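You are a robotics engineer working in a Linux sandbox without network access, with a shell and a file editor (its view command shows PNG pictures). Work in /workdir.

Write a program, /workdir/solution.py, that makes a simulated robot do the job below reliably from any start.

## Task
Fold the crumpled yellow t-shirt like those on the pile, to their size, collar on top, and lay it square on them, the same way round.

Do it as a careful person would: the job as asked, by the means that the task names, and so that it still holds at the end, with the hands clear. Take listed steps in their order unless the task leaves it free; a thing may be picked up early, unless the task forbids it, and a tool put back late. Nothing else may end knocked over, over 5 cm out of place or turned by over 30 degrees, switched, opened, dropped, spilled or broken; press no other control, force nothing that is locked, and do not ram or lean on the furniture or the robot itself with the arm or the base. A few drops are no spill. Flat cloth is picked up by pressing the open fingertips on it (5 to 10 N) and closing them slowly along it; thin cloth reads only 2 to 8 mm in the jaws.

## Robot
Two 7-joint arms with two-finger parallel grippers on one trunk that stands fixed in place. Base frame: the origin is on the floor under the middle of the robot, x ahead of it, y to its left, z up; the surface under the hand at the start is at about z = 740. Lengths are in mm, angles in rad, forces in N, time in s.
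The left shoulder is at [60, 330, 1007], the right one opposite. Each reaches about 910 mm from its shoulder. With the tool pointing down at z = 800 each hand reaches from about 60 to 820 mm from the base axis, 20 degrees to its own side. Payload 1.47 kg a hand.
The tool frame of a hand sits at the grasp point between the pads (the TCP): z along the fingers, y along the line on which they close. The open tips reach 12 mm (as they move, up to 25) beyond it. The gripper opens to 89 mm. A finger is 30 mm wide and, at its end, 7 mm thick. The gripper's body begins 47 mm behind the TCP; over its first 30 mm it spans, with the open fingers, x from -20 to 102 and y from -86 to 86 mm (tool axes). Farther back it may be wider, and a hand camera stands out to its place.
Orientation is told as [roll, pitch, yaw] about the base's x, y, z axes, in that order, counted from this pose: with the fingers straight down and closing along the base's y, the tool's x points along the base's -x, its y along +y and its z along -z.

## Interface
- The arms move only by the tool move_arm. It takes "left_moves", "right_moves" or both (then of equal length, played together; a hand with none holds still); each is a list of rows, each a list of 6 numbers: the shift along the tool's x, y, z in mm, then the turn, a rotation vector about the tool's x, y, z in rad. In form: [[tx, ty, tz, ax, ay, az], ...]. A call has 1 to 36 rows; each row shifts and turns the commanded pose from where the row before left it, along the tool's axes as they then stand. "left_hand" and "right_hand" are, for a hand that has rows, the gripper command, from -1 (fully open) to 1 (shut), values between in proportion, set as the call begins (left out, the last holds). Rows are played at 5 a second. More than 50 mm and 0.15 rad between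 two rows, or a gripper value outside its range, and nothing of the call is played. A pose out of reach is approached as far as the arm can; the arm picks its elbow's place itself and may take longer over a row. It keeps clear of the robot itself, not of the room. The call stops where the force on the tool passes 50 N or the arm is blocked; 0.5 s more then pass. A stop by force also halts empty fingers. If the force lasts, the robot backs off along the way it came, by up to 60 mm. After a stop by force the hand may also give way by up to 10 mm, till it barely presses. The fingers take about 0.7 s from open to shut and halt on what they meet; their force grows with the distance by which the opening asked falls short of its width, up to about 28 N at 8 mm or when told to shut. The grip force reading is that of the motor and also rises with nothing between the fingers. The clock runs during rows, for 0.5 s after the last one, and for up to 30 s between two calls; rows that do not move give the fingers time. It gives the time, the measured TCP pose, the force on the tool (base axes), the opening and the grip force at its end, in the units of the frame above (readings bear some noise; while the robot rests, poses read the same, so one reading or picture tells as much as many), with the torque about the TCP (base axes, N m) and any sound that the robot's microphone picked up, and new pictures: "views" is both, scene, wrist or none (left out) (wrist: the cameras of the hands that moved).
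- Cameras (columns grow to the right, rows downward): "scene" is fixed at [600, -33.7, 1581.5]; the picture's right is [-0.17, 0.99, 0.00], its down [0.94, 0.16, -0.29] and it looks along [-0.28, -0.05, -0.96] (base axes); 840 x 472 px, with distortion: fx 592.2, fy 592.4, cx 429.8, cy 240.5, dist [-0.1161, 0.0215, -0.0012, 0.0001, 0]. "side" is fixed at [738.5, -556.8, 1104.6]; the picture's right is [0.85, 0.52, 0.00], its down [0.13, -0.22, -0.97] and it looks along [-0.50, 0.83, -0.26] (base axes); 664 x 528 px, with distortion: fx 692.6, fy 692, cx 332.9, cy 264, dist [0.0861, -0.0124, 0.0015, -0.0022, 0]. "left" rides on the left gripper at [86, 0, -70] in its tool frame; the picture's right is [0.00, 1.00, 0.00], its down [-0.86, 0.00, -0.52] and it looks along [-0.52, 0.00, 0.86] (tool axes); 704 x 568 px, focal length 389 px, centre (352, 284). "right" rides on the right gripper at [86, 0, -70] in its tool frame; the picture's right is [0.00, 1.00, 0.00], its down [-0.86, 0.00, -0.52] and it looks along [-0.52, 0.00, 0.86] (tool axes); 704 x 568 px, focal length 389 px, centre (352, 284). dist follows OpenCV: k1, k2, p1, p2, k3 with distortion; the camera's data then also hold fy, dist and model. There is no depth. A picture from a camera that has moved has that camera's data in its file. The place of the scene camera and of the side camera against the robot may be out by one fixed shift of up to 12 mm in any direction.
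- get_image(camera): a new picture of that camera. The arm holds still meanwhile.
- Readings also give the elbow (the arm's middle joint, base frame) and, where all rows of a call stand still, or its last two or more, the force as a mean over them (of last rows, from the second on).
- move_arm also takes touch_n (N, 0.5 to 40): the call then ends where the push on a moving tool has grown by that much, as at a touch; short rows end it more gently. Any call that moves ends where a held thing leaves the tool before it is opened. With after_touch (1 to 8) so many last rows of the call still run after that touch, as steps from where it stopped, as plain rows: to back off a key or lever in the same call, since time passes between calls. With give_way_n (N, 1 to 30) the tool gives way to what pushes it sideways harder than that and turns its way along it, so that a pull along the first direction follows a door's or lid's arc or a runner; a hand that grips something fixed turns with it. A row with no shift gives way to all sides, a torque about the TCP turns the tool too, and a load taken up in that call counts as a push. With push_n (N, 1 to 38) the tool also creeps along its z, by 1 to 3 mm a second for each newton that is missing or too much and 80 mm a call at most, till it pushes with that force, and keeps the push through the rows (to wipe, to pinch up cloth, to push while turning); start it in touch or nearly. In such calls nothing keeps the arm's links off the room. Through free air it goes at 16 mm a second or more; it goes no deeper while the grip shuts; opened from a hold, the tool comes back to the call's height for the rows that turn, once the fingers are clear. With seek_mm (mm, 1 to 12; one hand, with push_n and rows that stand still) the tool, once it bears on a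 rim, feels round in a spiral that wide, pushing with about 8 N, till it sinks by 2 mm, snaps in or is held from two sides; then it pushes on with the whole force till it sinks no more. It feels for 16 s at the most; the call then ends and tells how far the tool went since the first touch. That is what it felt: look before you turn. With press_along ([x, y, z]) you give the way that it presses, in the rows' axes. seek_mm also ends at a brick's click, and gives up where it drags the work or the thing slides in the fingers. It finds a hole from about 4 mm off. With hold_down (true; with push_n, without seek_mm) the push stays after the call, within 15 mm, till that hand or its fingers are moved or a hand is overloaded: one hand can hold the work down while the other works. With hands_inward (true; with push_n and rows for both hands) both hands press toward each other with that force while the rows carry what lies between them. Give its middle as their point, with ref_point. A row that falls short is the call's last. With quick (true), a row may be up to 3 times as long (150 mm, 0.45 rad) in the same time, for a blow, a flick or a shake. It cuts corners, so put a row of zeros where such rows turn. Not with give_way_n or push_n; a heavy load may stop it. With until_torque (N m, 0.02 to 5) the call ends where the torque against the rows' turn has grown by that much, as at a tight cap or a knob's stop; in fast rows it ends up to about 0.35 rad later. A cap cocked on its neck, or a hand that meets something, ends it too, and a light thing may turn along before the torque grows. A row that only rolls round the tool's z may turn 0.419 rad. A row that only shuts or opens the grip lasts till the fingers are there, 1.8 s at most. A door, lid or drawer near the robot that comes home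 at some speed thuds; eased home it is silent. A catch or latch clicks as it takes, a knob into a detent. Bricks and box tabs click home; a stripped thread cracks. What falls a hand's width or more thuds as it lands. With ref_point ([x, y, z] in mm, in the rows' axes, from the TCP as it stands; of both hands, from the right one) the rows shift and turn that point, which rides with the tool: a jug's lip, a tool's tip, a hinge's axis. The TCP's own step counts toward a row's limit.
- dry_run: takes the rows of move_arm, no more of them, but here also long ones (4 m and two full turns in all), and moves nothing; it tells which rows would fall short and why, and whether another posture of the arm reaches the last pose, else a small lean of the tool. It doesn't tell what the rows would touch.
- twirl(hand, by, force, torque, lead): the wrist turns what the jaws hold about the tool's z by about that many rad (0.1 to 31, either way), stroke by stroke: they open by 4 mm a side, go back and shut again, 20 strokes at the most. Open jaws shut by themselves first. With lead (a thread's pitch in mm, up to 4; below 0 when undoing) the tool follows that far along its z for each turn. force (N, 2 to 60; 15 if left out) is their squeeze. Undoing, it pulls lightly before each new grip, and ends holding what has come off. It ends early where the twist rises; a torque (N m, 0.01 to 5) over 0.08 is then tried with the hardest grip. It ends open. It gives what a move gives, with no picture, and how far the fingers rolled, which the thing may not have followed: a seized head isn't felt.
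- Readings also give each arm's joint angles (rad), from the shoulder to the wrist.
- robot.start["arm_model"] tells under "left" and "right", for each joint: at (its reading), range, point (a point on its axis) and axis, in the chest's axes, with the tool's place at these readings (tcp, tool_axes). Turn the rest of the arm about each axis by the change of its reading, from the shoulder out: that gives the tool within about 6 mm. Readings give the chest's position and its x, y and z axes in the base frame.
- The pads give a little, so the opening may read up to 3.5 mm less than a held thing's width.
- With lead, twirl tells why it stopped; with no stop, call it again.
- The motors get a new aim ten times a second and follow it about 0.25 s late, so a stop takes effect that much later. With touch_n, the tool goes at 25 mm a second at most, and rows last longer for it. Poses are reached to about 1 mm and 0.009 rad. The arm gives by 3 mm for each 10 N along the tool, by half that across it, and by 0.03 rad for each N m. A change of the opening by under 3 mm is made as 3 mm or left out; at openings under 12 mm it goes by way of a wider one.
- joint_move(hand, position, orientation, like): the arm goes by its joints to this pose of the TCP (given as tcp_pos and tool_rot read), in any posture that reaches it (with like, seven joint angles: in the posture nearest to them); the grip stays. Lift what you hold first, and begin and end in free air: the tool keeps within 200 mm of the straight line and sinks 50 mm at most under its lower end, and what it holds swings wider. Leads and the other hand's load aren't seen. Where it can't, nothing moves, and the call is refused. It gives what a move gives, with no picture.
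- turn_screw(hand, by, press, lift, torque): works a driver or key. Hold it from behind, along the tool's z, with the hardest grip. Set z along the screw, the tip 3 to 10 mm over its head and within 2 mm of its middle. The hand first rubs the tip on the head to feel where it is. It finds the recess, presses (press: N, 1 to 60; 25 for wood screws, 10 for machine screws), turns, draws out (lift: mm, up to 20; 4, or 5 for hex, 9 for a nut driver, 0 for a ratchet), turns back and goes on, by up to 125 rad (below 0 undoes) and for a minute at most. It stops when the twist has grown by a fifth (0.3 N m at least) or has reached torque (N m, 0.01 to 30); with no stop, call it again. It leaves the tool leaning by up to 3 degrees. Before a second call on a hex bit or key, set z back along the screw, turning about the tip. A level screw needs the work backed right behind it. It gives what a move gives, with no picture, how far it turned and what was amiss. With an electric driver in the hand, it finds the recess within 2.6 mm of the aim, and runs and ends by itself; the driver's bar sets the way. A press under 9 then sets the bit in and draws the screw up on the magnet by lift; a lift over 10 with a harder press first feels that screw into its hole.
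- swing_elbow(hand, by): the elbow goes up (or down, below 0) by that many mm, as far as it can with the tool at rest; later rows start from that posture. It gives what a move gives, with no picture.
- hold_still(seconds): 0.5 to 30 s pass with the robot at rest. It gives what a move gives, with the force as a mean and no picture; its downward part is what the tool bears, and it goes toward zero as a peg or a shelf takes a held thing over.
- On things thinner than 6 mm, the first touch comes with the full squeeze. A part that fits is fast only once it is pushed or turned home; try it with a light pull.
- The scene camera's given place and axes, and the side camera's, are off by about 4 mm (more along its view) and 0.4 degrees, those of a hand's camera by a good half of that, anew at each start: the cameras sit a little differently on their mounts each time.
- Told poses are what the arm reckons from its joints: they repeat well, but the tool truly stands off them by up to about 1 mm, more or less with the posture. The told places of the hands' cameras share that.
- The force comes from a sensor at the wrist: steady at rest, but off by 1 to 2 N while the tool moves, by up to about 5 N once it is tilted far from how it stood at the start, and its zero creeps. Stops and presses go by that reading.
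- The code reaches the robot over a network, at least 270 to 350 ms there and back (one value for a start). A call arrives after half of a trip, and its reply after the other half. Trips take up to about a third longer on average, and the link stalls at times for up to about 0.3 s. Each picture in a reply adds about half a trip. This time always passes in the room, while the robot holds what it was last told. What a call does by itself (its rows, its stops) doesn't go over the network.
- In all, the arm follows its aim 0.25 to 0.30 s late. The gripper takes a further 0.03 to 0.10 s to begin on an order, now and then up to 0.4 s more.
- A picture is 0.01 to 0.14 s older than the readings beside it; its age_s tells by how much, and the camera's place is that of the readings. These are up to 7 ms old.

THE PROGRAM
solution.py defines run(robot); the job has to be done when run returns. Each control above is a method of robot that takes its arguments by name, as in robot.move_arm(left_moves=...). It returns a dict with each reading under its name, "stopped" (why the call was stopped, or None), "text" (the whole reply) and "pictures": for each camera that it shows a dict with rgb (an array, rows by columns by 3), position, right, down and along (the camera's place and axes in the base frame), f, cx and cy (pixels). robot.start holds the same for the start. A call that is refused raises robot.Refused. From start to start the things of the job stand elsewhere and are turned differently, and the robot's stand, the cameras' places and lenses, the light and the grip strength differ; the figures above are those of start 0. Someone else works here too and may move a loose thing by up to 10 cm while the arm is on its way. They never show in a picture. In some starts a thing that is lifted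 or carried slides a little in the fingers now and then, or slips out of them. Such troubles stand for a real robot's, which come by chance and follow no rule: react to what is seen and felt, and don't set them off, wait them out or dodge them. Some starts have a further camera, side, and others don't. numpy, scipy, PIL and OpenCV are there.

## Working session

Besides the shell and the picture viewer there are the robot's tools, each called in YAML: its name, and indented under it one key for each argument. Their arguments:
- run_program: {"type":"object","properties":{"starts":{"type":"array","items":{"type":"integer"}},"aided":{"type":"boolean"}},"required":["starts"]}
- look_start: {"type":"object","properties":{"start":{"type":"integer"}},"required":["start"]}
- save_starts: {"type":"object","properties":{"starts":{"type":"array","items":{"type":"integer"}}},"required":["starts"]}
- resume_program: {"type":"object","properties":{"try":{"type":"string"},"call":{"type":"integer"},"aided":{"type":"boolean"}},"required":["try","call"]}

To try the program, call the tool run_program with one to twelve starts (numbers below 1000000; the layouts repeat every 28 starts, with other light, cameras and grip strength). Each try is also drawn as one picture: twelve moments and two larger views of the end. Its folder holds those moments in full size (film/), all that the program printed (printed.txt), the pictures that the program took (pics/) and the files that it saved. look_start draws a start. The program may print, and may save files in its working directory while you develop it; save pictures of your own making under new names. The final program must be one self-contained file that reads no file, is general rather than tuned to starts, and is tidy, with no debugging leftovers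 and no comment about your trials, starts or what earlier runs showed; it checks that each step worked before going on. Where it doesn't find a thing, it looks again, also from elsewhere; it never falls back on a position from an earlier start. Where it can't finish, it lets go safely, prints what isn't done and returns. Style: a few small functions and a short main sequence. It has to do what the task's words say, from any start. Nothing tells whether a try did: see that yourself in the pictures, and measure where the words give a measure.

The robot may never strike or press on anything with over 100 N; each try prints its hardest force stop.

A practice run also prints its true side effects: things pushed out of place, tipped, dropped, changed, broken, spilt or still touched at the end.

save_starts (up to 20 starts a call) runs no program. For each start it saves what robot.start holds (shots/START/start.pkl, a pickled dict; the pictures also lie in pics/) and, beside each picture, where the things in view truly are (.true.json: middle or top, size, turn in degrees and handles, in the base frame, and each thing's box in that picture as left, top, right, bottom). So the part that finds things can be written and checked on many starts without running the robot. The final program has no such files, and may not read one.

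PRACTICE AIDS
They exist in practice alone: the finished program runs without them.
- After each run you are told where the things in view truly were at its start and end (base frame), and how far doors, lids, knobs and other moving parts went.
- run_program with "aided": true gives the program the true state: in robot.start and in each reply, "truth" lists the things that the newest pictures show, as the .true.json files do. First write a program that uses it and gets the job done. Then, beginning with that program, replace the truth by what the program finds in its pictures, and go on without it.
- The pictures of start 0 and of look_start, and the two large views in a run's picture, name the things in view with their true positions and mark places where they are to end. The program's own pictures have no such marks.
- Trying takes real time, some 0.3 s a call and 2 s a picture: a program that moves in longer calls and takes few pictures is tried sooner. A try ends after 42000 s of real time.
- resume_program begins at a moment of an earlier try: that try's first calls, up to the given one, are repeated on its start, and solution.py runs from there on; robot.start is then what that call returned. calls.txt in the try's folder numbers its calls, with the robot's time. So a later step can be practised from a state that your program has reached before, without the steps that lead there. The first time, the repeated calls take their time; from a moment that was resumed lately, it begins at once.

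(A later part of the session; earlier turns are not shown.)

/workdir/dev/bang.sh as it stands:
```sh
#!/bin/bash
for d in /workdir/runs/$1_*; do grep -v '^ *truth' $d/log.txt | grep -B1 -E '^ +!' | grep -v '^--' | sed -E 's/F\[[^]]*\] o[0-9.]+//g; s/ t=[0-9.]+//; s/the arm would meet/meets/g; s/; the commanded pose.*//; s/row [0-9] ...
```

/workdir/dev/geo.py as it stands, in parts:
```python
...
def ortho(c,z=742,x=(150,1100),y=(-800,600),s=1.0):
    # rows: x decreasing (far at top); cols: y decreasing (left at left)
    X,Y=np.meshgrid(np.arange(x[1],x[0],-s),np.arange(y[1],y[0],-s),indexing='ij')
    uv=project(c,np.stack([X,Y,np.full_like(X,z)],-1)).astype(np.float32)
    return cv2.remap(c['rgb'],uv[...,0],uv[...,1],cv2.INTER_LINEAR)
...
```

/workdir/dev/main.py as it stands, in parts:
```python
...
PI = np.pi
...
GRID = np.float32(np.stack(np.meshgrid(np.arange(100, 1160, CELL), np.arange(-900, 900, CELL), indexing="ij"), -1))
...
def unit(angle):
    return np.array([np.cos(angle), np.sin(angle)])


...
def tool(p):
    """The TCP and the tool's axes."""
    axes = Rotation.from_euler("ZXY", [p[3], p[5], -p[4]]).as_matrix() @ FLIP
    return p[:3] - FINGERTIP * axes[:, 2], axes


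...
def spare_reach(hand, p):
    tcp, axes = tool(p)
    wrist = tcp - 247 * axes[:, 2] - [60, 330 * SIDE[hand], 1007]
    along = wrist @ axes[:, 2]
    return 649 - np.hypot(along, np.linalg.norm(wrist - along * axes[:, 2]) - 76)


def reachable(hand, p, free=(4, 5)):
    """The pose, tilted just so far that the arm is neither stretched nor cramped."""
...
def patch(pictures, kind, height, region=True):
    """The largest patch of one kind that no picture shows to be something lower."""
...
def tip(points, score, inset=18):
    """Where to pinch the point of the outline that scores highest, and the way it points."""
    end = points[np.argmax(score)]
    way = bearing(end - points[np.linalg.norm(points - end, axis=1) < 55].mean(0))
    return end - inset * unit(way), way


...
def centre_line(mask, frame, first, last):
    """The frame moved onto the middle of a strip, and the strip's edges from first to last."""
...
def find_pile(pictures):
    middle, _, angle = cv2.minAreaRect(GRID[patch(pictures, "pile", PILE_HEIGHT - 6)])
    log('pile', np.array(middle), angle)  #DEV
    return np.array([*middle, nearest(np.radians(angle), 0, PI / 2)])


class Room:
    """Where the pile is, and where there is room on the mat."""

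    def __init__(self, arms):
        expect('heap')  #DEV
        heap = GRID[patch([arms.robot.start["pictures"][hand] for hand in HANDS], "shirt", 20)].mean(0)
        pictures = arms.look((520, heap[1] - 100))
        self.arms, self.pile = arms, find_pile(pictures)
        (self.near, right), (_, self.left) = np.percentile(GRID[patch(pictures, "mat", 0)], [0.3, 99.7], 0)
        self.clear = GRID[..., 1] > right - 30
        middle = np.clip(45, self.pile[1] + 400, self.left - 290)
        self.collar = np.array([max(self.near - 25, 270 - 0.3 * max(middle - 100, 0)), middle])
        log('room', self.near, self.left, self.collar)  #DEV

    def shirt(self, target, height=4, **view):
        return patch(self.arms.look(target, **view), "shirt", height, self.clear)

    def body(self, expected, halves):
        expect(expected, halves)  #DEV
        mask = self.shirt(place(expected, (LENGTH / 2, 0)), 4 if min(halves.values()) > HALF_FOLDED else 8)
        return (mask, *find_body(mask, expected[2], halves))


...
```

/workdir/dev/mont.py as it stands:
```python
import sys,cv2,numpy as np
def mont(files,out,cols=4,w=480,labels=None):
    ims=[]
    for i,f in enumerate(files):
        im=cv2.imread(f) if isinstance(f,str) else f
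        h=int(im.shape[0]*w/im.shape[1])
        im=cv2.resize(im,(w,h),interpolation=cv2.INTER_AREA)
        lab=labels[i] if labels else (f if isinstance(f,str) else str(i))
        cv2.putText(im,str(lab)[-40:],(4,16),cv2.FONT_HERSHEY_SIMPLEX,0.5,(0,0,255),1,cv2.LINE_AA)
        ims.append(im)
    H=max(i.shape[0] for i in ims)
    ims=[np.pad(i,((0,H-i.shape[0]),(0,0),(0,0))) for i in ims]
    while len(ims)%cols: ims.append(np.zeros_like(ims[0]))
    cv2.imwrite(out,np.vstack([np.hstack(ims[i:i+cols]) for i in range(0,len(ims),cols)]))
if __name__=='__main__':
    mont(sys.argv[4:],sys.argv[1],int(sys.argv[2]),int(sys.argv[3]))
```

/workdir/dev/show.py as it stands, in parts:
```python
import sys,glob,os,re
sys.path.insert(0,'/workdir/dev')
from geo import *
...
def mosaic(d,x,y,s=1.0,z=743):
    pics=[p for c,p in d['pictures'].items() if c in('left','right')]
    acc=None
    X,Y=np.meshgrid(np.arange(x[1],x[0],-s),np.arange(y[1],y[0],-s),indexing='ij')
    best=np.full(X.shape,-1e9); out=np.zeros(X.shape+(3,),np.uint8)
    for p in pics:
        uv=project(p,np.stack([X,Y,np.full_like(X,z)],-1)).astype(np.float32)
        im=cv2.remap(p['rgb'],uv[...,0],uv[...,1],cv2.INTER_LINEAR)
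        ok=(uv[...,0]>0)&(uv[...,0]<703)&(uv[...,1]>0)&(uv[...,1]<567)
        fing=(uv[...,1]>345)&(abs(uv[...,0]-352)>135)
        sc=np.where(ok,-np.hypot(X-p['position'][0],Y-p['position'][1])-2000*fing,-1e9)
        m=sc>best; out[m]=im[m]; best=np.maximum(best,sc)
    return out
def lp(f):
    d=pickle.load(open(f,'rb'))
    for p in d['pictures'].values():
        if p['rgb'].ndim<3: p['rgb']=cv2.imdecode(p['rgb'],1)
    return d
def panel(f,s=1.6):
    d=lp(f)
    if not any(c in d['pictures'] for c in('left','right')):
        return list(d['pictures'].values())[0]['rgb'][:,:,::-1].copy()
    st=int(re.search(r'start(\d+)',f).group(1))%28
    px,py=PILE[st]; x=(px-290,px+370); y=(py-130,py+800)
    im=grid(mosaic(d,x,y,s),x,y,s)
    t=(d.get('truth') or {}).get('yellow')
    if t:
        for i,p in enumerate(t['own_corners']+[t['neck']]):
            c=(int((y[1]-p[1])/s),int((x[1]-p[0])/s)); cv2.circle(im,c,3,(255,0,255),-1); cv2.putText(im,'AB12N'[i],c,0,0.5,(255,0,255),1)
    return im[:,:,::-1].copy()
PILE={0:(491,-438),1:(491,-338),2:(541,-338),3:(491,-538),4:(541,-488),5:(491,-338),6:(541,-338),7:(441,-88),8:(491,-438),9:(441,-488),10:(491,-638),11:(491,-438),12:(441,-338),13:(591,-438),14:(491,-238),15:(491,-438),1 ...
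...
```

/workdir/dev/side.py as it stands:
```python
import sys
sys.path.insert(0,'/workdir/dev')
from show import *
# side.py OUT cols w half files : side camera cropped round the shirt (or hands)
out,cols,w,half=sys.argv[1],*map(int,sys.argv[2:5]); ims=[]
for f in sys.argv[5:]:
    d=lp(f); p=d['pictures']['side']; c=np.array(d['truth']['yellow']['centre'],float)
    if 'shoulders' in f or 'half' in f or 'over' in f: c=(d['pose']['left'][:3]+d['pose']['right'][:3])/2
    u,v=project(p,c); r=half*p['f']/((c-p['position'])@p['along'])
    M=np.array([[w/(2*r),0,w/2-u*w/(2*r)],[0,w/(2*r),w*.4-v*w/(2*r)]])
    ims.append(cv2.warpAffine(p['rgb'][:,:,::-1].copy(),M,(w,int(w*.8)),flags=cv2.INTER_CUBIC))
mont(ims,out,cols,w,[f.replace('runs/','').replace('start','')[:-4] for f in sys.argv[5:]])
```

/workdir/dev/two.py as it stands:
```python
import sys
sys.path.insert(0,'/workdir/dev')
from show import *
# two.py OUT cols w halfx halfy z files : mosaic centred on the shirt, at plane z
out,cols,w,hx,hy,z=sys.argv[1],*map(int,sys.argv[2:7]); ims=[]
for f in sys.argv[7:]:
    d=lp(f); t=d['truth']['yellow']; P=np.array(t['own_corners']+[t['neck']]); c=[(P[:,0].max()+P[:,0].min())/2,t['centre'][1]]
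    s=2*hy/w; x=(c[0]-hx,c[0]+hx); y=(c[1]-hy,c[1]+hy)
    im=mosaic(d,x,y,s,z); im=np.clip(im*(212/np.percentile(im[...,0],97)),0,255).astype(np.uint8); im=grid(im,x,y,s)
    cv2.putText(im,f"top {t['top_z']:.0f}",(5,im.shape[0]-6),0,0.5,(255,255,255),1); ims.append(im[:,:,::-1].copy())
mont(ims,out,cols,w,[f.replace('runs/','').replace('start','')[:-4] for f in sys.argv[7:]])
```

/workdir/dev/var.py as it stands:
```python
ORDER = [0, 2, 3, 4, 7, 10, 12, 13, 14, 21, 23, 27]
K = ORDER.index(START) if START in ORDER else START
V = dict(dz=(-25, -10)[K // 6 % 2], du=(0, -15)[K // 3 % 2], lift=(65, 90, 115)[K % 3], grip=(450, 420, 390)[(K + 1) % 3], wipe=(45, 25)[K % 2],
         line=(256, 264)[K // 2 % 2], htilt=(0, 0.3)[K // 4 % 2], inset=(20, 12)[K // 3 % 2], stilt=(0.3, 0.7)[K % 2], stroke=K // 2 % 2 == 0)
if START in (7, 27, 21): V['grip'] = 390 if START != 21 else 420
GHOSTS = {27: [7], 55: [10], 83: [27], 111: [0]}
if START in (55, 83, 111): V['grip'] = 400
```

View /tmp/a.png

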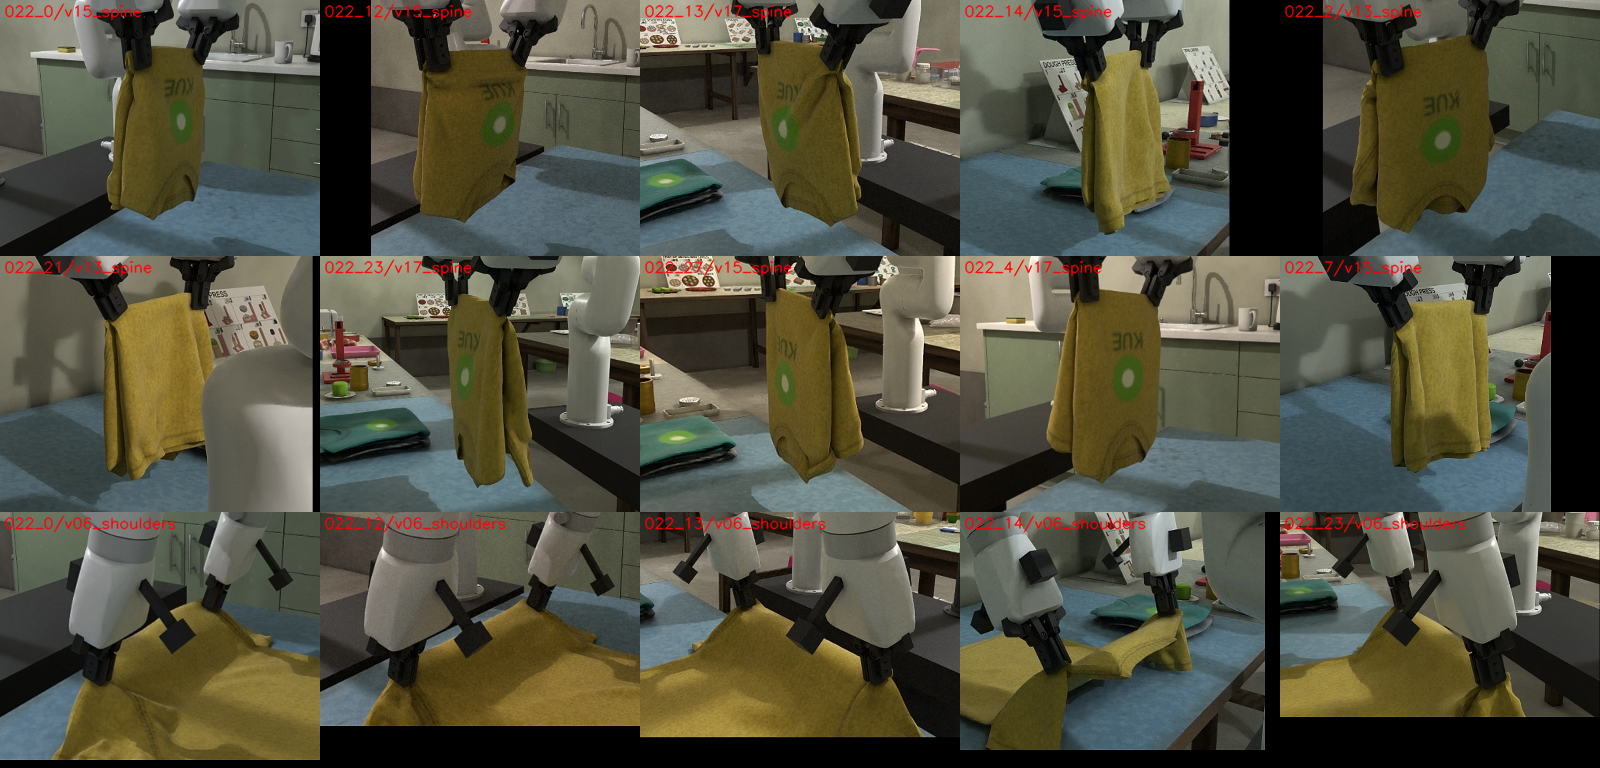

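View /tmp/b.png

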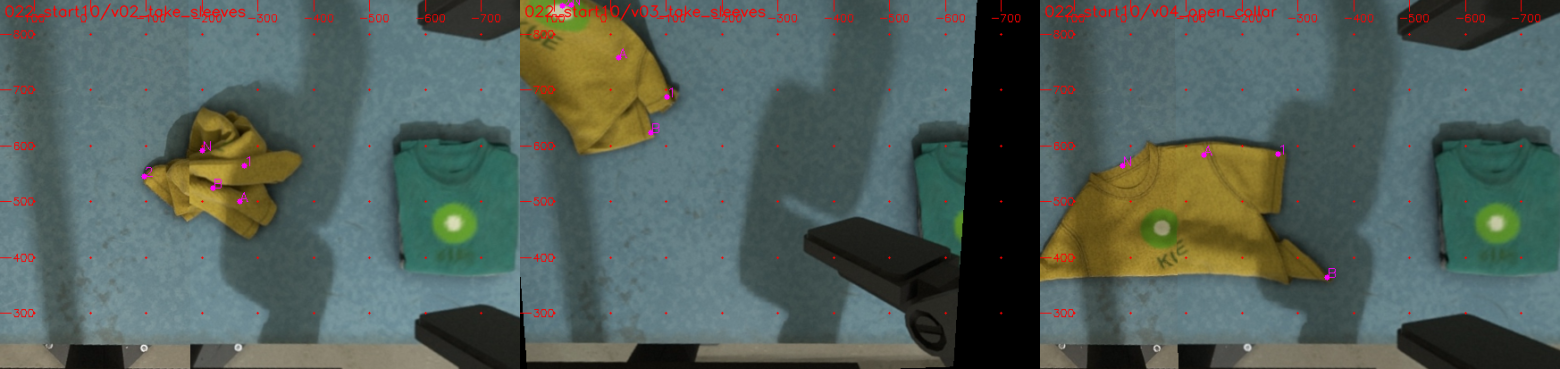

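```bash
cd /workdir; cat > /tmp/t4.py <<'E'
import sys,glob,re
sys.path.insert(0,'/workdir/dev')
from show import lp,PILE,mont,ortho
exec(''.join(l for l in open('/workdir/dev/main.py') if not l.rstrip().endswith('#DEV')).split('class Room')[0])
ims=[];labs=[]
for f in sorted(glob.glob('/workdir/runs/019_*/v03*.pkl')+glob.glob('/workdir/runs/022_*/v03*.pkl')):
    d=lp(f); st=int(re.search(r'start(\d+)',f).group(1))%28; p=d['pictures']['right']
    m=patch([p],'shirt',4,GRID[...,1]>PILE[st][1]-200); pts=GRID[m]; T=np.array(d['truth']['yellow']['own_corners'])
    c=(T[1,:2]+T[2,:2])/2+(20,20); x=(c[0]-130,c[0]+130); y=(c[1]-130,c[1]+130)
    im=ortho(p,744,x,y,1.0); im=np.clip(im*(212/np.percentile(im[...,0],97)),0,255).astype(np.uint8)
    q=lambda P:(int(y[1]-P[1]),int(x[1]-P[0]))
    for i,P in enumerate(T): cv2.putText(im,'AB12'[i],q(P),0,0.5,(255,0,255),1); cv2.circle(im,q(P),2,(255,0,255),-1)
    for off,col in ((0.4,(255,0,0)),(0.8,(0,0,255)),(1.2,(0,255,0))):
        xy,way=tip(pts,pts@unit(0.6+PI+off)); cv2.circle(im,q(xy),int(3+off*5),col,1)
    ims.append(im[:,:,::-1].copy()); labs.append(f[14:-22])
mont(ims,'/tmp/a.png',6,260,labs)
E
python3 /tmp/t4.py
```

```text
(no output)
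```

View /tmp/a.png

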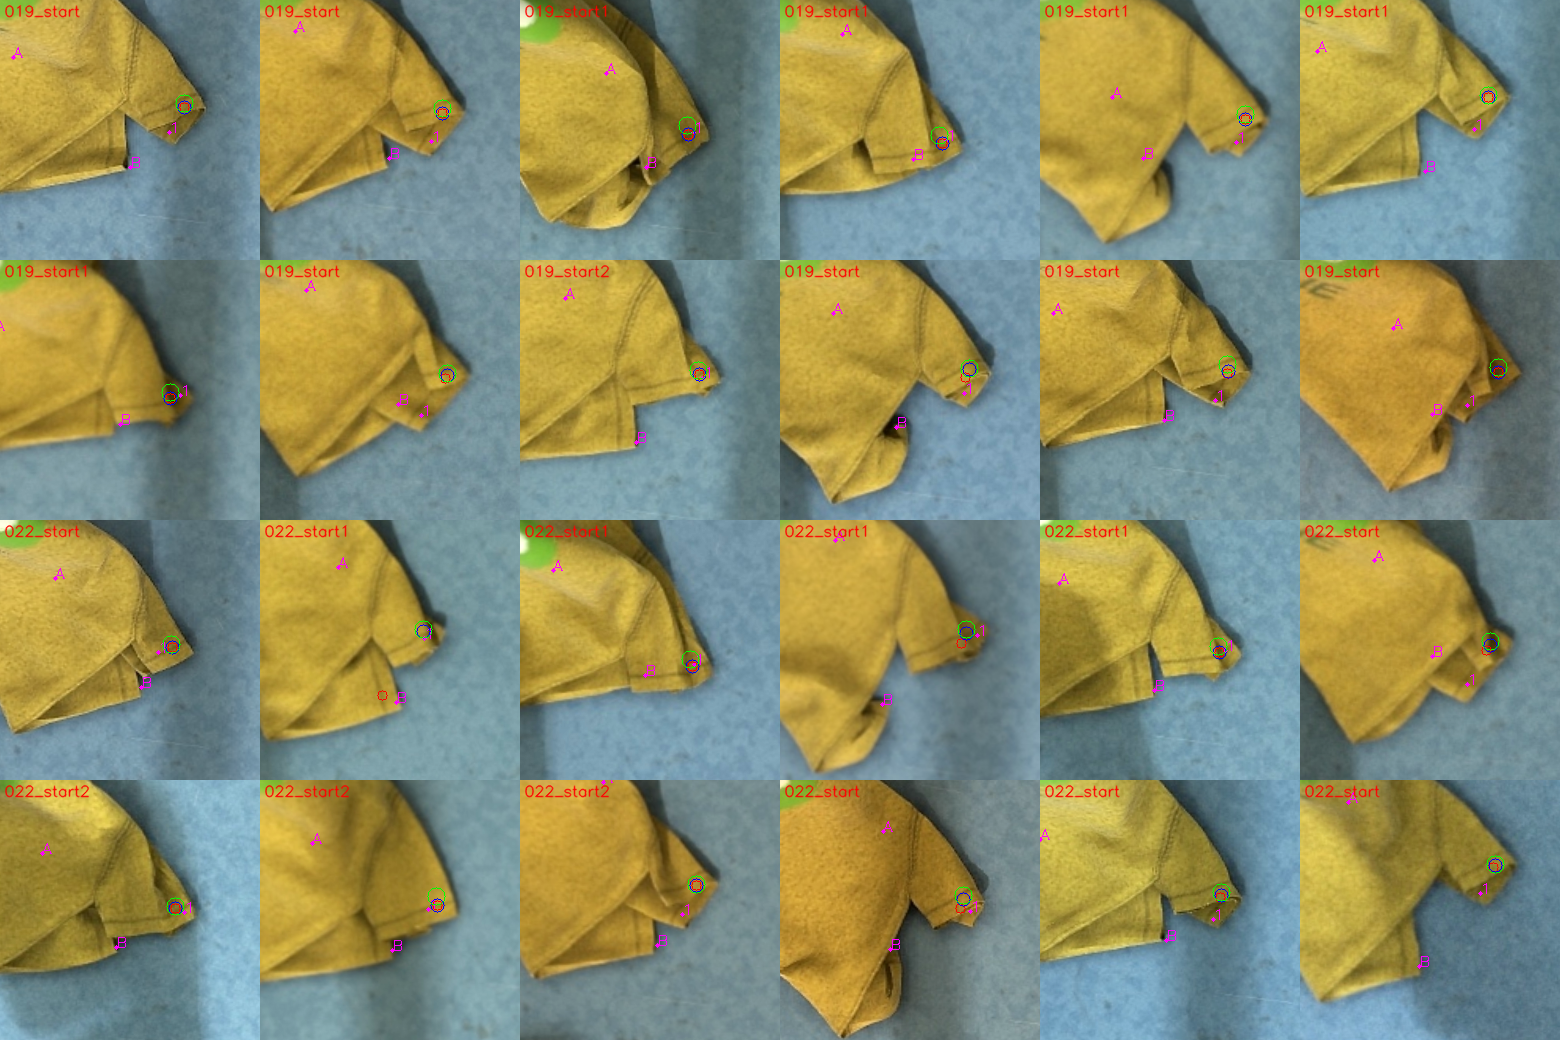

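```bash
cd /workdir; cat > /tmp/t5.py <<'E'
import sys,glob,re
sys.path.insert(0,'/workdir/dev')
from show import lp,PILE,mont,ortho
exec(''.join(l for l in open('/workdir/dev/main.py') if not l.rstrip().endswith('#DEV')).split('class Room')[0])
for p in ([351,-269,805,-1.55,-0.1,0.7],[351,-269,805,-1.55,-0.1,0.5],[346,-420,805,-1.55,-0.1,0.7],[396,-420,805,-1.55,-0.1,0.7]):
    p=np.array(p,float); print(spare_reach('right',p), tool(p)[0]-247*tool(p)[1][:,2], reachable('right',p).round(2))
for s in (4,13,23):
  for f in sorted(glob.glob(f'/workdir/runs/022_start{s}/v*fetch*.pkl')):
    P=list(lp(f)['pictures'].values()); fr=find_pile(P); print(fr.round(2), centre_line(patch(P,'pile',35),fr,-90,90)[1].T.round())
E
python3 /tmp/t5.py; grep -A40 'fetch_pile' runs/022_start23/log.txt | grep slide | sed -E 's/ t=[0-9.]+//; s/, /,/g' | cut -c1-170;  grep slide runs/022_start23/log.txt | tail -4| sed -E 's/ t=[0-9.]+//; s/, /,/g' | cut -c1-170; grep -E '^\[(99|10[0-9])\]' runs/022_start21/log.txt | sed -E 's/ t=[0-9.]+//; s/, /,/g' | cut -c1-250; grep -E '^\[1[01][0-9]\] stack' runs/022_start12/log.txt | sed -E 's/ t=[0-9.]+//; s/, /,/g' | cut -c1-250 | tail -6
```

```text
571.9583922436279 [ 177.25057345 -299.77443327 1011.9977561 ] [ 3.51e+02 -2.69e+02  8.05e+02 -1.55e+00 -1.00e-01  7.00e-01]
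550.5525679505674 [ 221.84046324 -298.84699364 1042.50993881] [ 3.51e+02 -2.69e+02  8.05e+02 -1.55e+00 -3.00e-02  1.00e-01]
552.5232501357981 [ 172.25057345 -450.77443327 1011.9977561 ] [ 3.46e+02 -4.20e+02  8.05e+02 -1.55e+00 -4.60e-01  4.60e-01]
511.5672810595016 [ 222.25057345 -450.77443327 1011.9977561 ] [ 3.96e+02 -4.20e+02  8.05e+02 -1.55e+00 -3.20e-01  4.90e-01]
[ 542. -486.    0.] [[  93.   97.  100.  101.  102.  105.  100.]
 [ -93.  -97. -100. -101. -102. -103. -102.]]
[ 5.3799e+02 -3.9336e+02  9.0000e-02] [[  94.   98.  100.  102.  102.  104.  102.]
 [ -91.  -98. -101. -103. -104. -102. -101.]]
[ 591. -433.    0.] [[  94.   96.   99.  100.  102.  103.  101.]
 [ -92.  -96. -101. -102. -102. -101. -101.]]
[ 5.8547e+02 -3.4360e+02  6.0000e-02] [[  94.   96.  100.  102.  103.  105.  101.]
 [ -92.  -97. -101. -103. -103. -102. -102.]]
[ 5.8729e+02 -5.3916e+02  2.0000e-02] [[  94.   98.  100.  101.  102.  105.  102.]
 [ -93.  -98. -101. -102. -103. -102. -102.]]
[ 5.8283e+02 -3.5506e+02  7.0000e-02] [[  93.   97.  100.  101.  102.  104.  101.]
 [ -92.  -97. -101. -102. -103. -102. -102.]]
[102] fetch_pile.slide_pile.go | r [587,-695,875] [1.57,0.0,0.0] F[-0.1,-0.2,0.0] o88.9 J[-0.6,0.6,-0.0,1.3,0.0,1.2,-2.2]
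[103] fetch_pile.slide_pile | r [587,-695,735] [1.57,0.0,0.0] F[-0.3,0.3,-0.4] o88.9 J[-0.6,0.8,-0.0,1.4,0.0,0.9,-2.2]
[104] fetch_pile.slide_pile | r [587,-480,735] [1.57,0.0,0.0] F[-0.3,0.0,0.0] o88.9 J[-0.3,0.6,-0.0,1.9,0.0,0.7,-1.8]
[106] fetch_pile.slide_pile | r [587,-505,875] [1.57,0.0,0.0] F[-0.4,-0.1,0.1] o88.9 J[-0.3,0.3,0.0,1.8,0.0,1.0,-1.9]
[126] slide_pile.go | r [583,-221,886] [-1.57,0.75,0.0] F[0.0,-1.0,-0.5] o88.5 J[-0.1,0.8,0.9,1.5,-1.1,1.8,2.5]
[127] slide_pile | r [583,-221,746] [-1.57,0.75,0.0] F[-0.7,-0.6,-0.7] o88.5 J[-0.1,1.0,0.8,1.5,-1.2,1.6,2.7]
[128] slide_pile | r [583,-429,746] [-1.57,0.75,0.0] F[-0.4,3.5,7.7] o89.3 J[-0.5,0.8,0.7,1.9,-1.3,1.3,2.5]
[130] slide_pile | r [583,-404,886] [-1.57,0.75,0.0] F[-0.6,-0.6,-0.8] o88.5 J[-0.6,0.5,0.9,1.9,-1.1,1.5,2.3]
[126] slide_pile.go | r [583,-221,886] [-1.57,0.75,0.0] F[0.0,-1.0,-0.5] o88.5 J[-0.1,0.8,0.9,1.5,-1.1,1.8,2.5]
[127] slide_pile | r [583,-221,746] [-1.57,0.75,0.0] F[-0.7,-0.6,-0.7] o88.5 J[-0.1,1.0,0.8,1.5,-1.2,1.6,2.7]
[128] slide_pile | r [583,-429,746] [-1.57,0.75,0.0] F[-0.4,3.5,7.7] o89.3 J[-0.5,0.8,0.7,1.9,-1.3,1.3,2.5]
[130] slide_pile | r [583,-404,886] [-1.57,0.75,0.0] F[-0.6,-0.6,-0.8] o88.5 J[-0.6,0.5,0.9,1.9,-1.1,1.5,2.3]
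[99] stack | l [374,195,1040] [-1.62,0.61,0.0] F[0.5,-0.2,-0.1] o2.9 J[0.4,-0.6,-0.3,2.4,0.5,1.3,-1.6] | r [366,40,1040] [-1.62,-0.1,0.0] F[-0.4,0.5,-0.5] o6.8 J[0.7,-0.1,0.2,1.9,0.1,1.3,2.4]
[101] stack | l [578,-110,1043] [-1.55,0.61,0.0] F[0.0,-0.1,0.4] o2.9 J[0.6,0.4,-0.1,1.4,0.6,1.1,-1.2] | r [581,-265,1043] [-1.55,-0.1,0.0] F[-0.5,0.9,-0.4] o6.8 J[0.3,0.2,-0.2,1.6,0.1,1.4,1.6]
[102] stack | l [348,-114,805] [-1.55,0.61,0.7] F[0.5,-0.7,0.8] o2.4 J[2.4,0.8,-1.2,2.3,2.7,0.3,-2.9] | r [351,-269,805] [-1.55,-0.1,0.7] F[-0.6,0.5,0.9] o6.8 J[0.7,-0.8,-1.2,3.2,-2.1,0.4,3.0]
[104] stack.release | l [348,-114,805] [-1.55,0.61,0.7] F[0.1,0.3,1.2] o36.4 J[2.4,0.8,-1.2,2.3,2.7,0.3,-2.9] | r [351,-269,805] [-1.55,-0.1,0.7] F[-0.7,0.2,0.7] o35.5 J[0.7,-0.8,-1.2,3.2,-2.1,0.4,3.0]
[105] stack.release | l [329,-115,806] [-1.55,0.61,0.7] F[0.5,-0.6,0.1] o36.4 J[2.5,0.8,-1.2,2.4,2.8,0.3,-2.8] | r [351,-271,802] [-1.55,-0.09,0.64] F[-0.7,0.3,0.9] o35.5 J[0.7,-0.8,-1.2,3.2,-2.1,0.4,3.0]
[106] stack | l [329,-15,886] [-1.55,0.47,0.6] F[0.5,-0.1,0.2] o36.4 J[3.1,0.6,-1.8,2.7,1.7,0.2,-2.0]
[107] stack.go.unwind | l [479,359,1100] [-1.57,0.3,0.0] F[0.5,0.0,0.2] o36.4 J[-0.2,-0.1,-0.0,1.8,0.3,1.6,-1.8]
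[108] stack.go | l [480,360,1100] [-1.57,0.3,0.0] F[0.2,0.0,0.2] o36.4 J[-0.2,-0.1,-0.0,1.8,0.3,1.6,-1.8]
[109] look.go.unwind | r [444,-241,1213] [1.57,0.33,0.0] F[-0.4,0.2,-0.2] o35.5 J[0.5,-0.2,-0.4,1.5,0.2,1.8,-1.4]
[111] stack | l [573,-261,1043] [-1.59,0.7,0.09] F[-1.4,-1.1,-0.3] o8.0 J[0.5,0.7,0.4,1.1,0.2,0.9,-1.0] | r [573,-417,1043] [-1.58,-0.11,0.0] F[0.2,1.1,-0.7] o7.2 J[-0.8,0.2,0.7,1.6,-0.0,1.4,1.4]
[112] stack | l [343,-261,805] [-1.59,0.6,0.3] F[0.0,-0.8,2.4] o8.0 J[1.0,0.5,0.1,2.1,0.1,-0.2,-0.7] | r [343,-417,805] [-1.58,-0.18,0.17] F[0.7,1.2,0.2] o6.8 J[-0.8,-0.4,0.4,2.9,0.7,0.7,0.6]
[114] stack.release | l [343,-261,805] [-1.59,0.6,0.3] F[-1.4,0.3,0.3] o36.0 J[1.0,0.5,0.1,2.1,0.1,-0.1,-0.7] | r [343,-417,805] [-1.58,-0.18,0.17] F[0.5,0.0,-0.5] o36.0 J[-0.8,-0.4,0.4,2.9,0.7,0.7,0.6]
[115] stack.release | l [332,-235,901] [-1.59,0.6,0.3] F[-1.5,0.5,-0.1] o36.0 J[1.0,0.2,0.1,2.2,0.1,0.0,-0.7] | r [335,-425,909] [-1.58,-0.18,0.17] F[0.1,-0.3,-0.8] o36.0 J[-0.9,-0.7,0.3,2.7,0.5,1.1,0.7]
[116] stack | l [332,-135,981] [-1.59,0.6,0.3] F[-1.4,0.3,-0.1] o36.0 J[0.8,-0.2,0.2,2.4,0.4,0.3,-1.0]
[117] stack.go | l [480,211,1100] [-1.57,0.3,0.0] F[-0.6,0.2,-0.1] o36.0 J[0.6,-0.2,-0.4,1.8,0.2,1.4,-1.4]
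```

```bash
cd /workdir; python3 dev/two.py /tmp/a.png 6 266 270 290 745 runs/022_start{0,2,3,4,7,12,13,14,21,23,27}/v05_fold_sides.pkl;  python3 dev/two.py /tmp/b.png 6 266 230 290 745 runs/022_start{0,2,3,4,7,12,13,14,21,23,27}/v04*.pkl; python3 -c "
import cv2,numpy as np
cv2.imwrite('/tmp/a.png',np.vstack([cv2.imread('/tmp/b.png'),cv2.imread('/tmp/a.png')]))"
```

```text
(no output)
```

View /tmp/a.png

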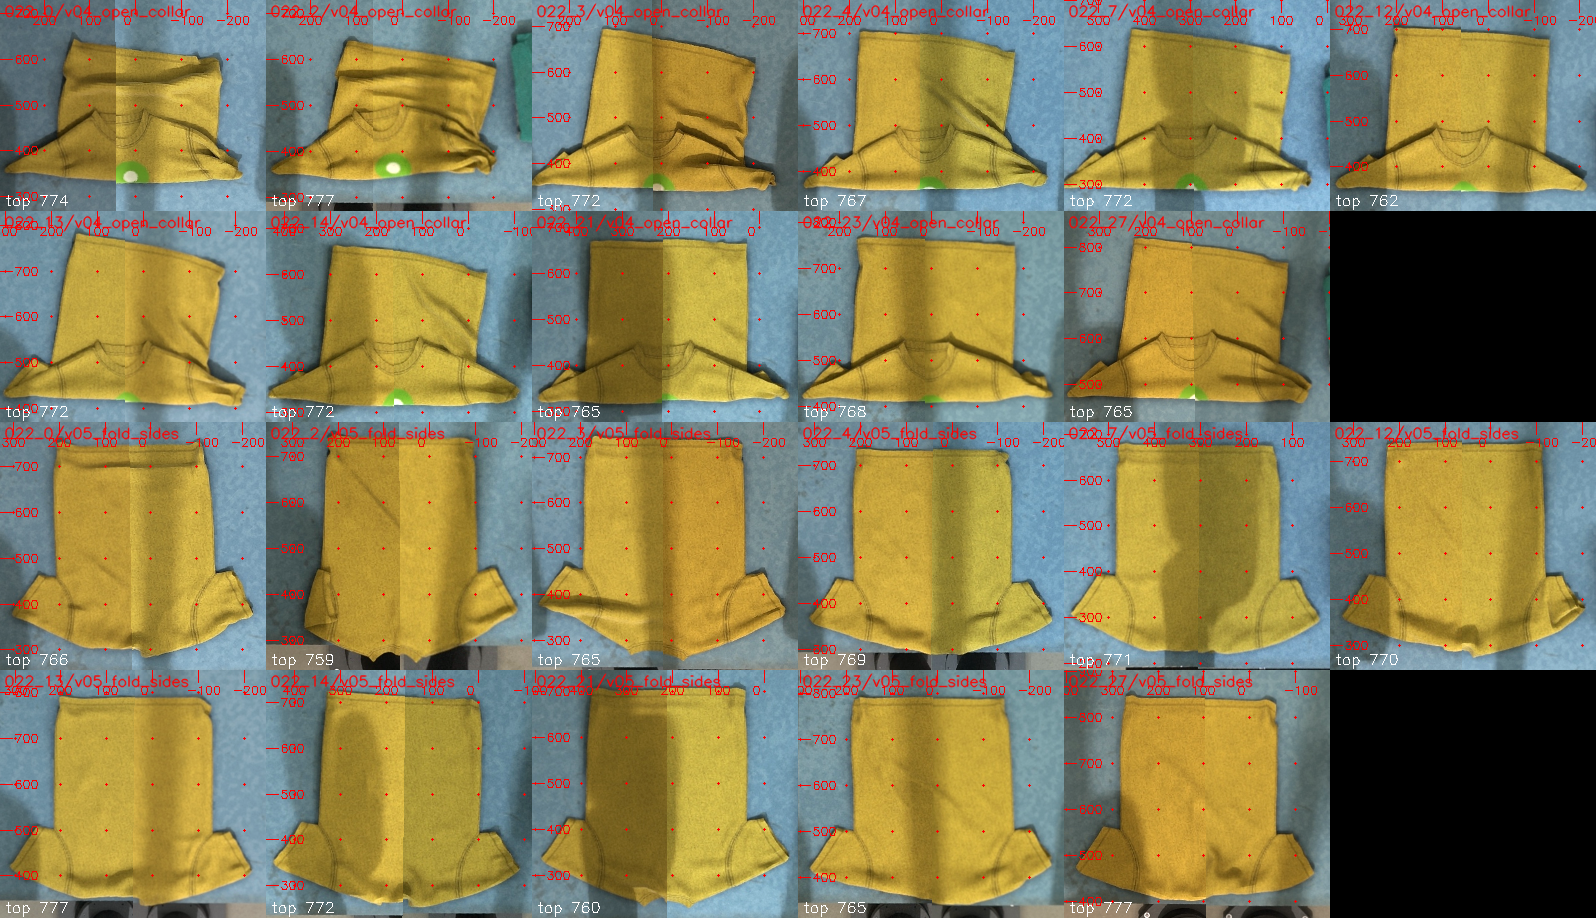

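```bash
cd /workdir; wc -l dev/main.py dev/harness.py dev/var.py; cat dev/mk2.sh
```

```text
  601 dev/main.py
   63 dev/harness.py
    7 dev/var.py
  671 total
#!/bin/bash
# mk2.sh final | mk2.sh real | mk2.sh ghost   (variants in dev/var.py)
cd /workdir
if [ "$1" = final ]; then grep -v '#DEV$' dev/main.py > solution.py
else cat dev/main.py dev/harness.py dev/var.py > solution.py; [ "$1" = ghost ] && echo "GHOST = True" >> solution.py; fi
python3 -m py_compile solution.py && echo built
```

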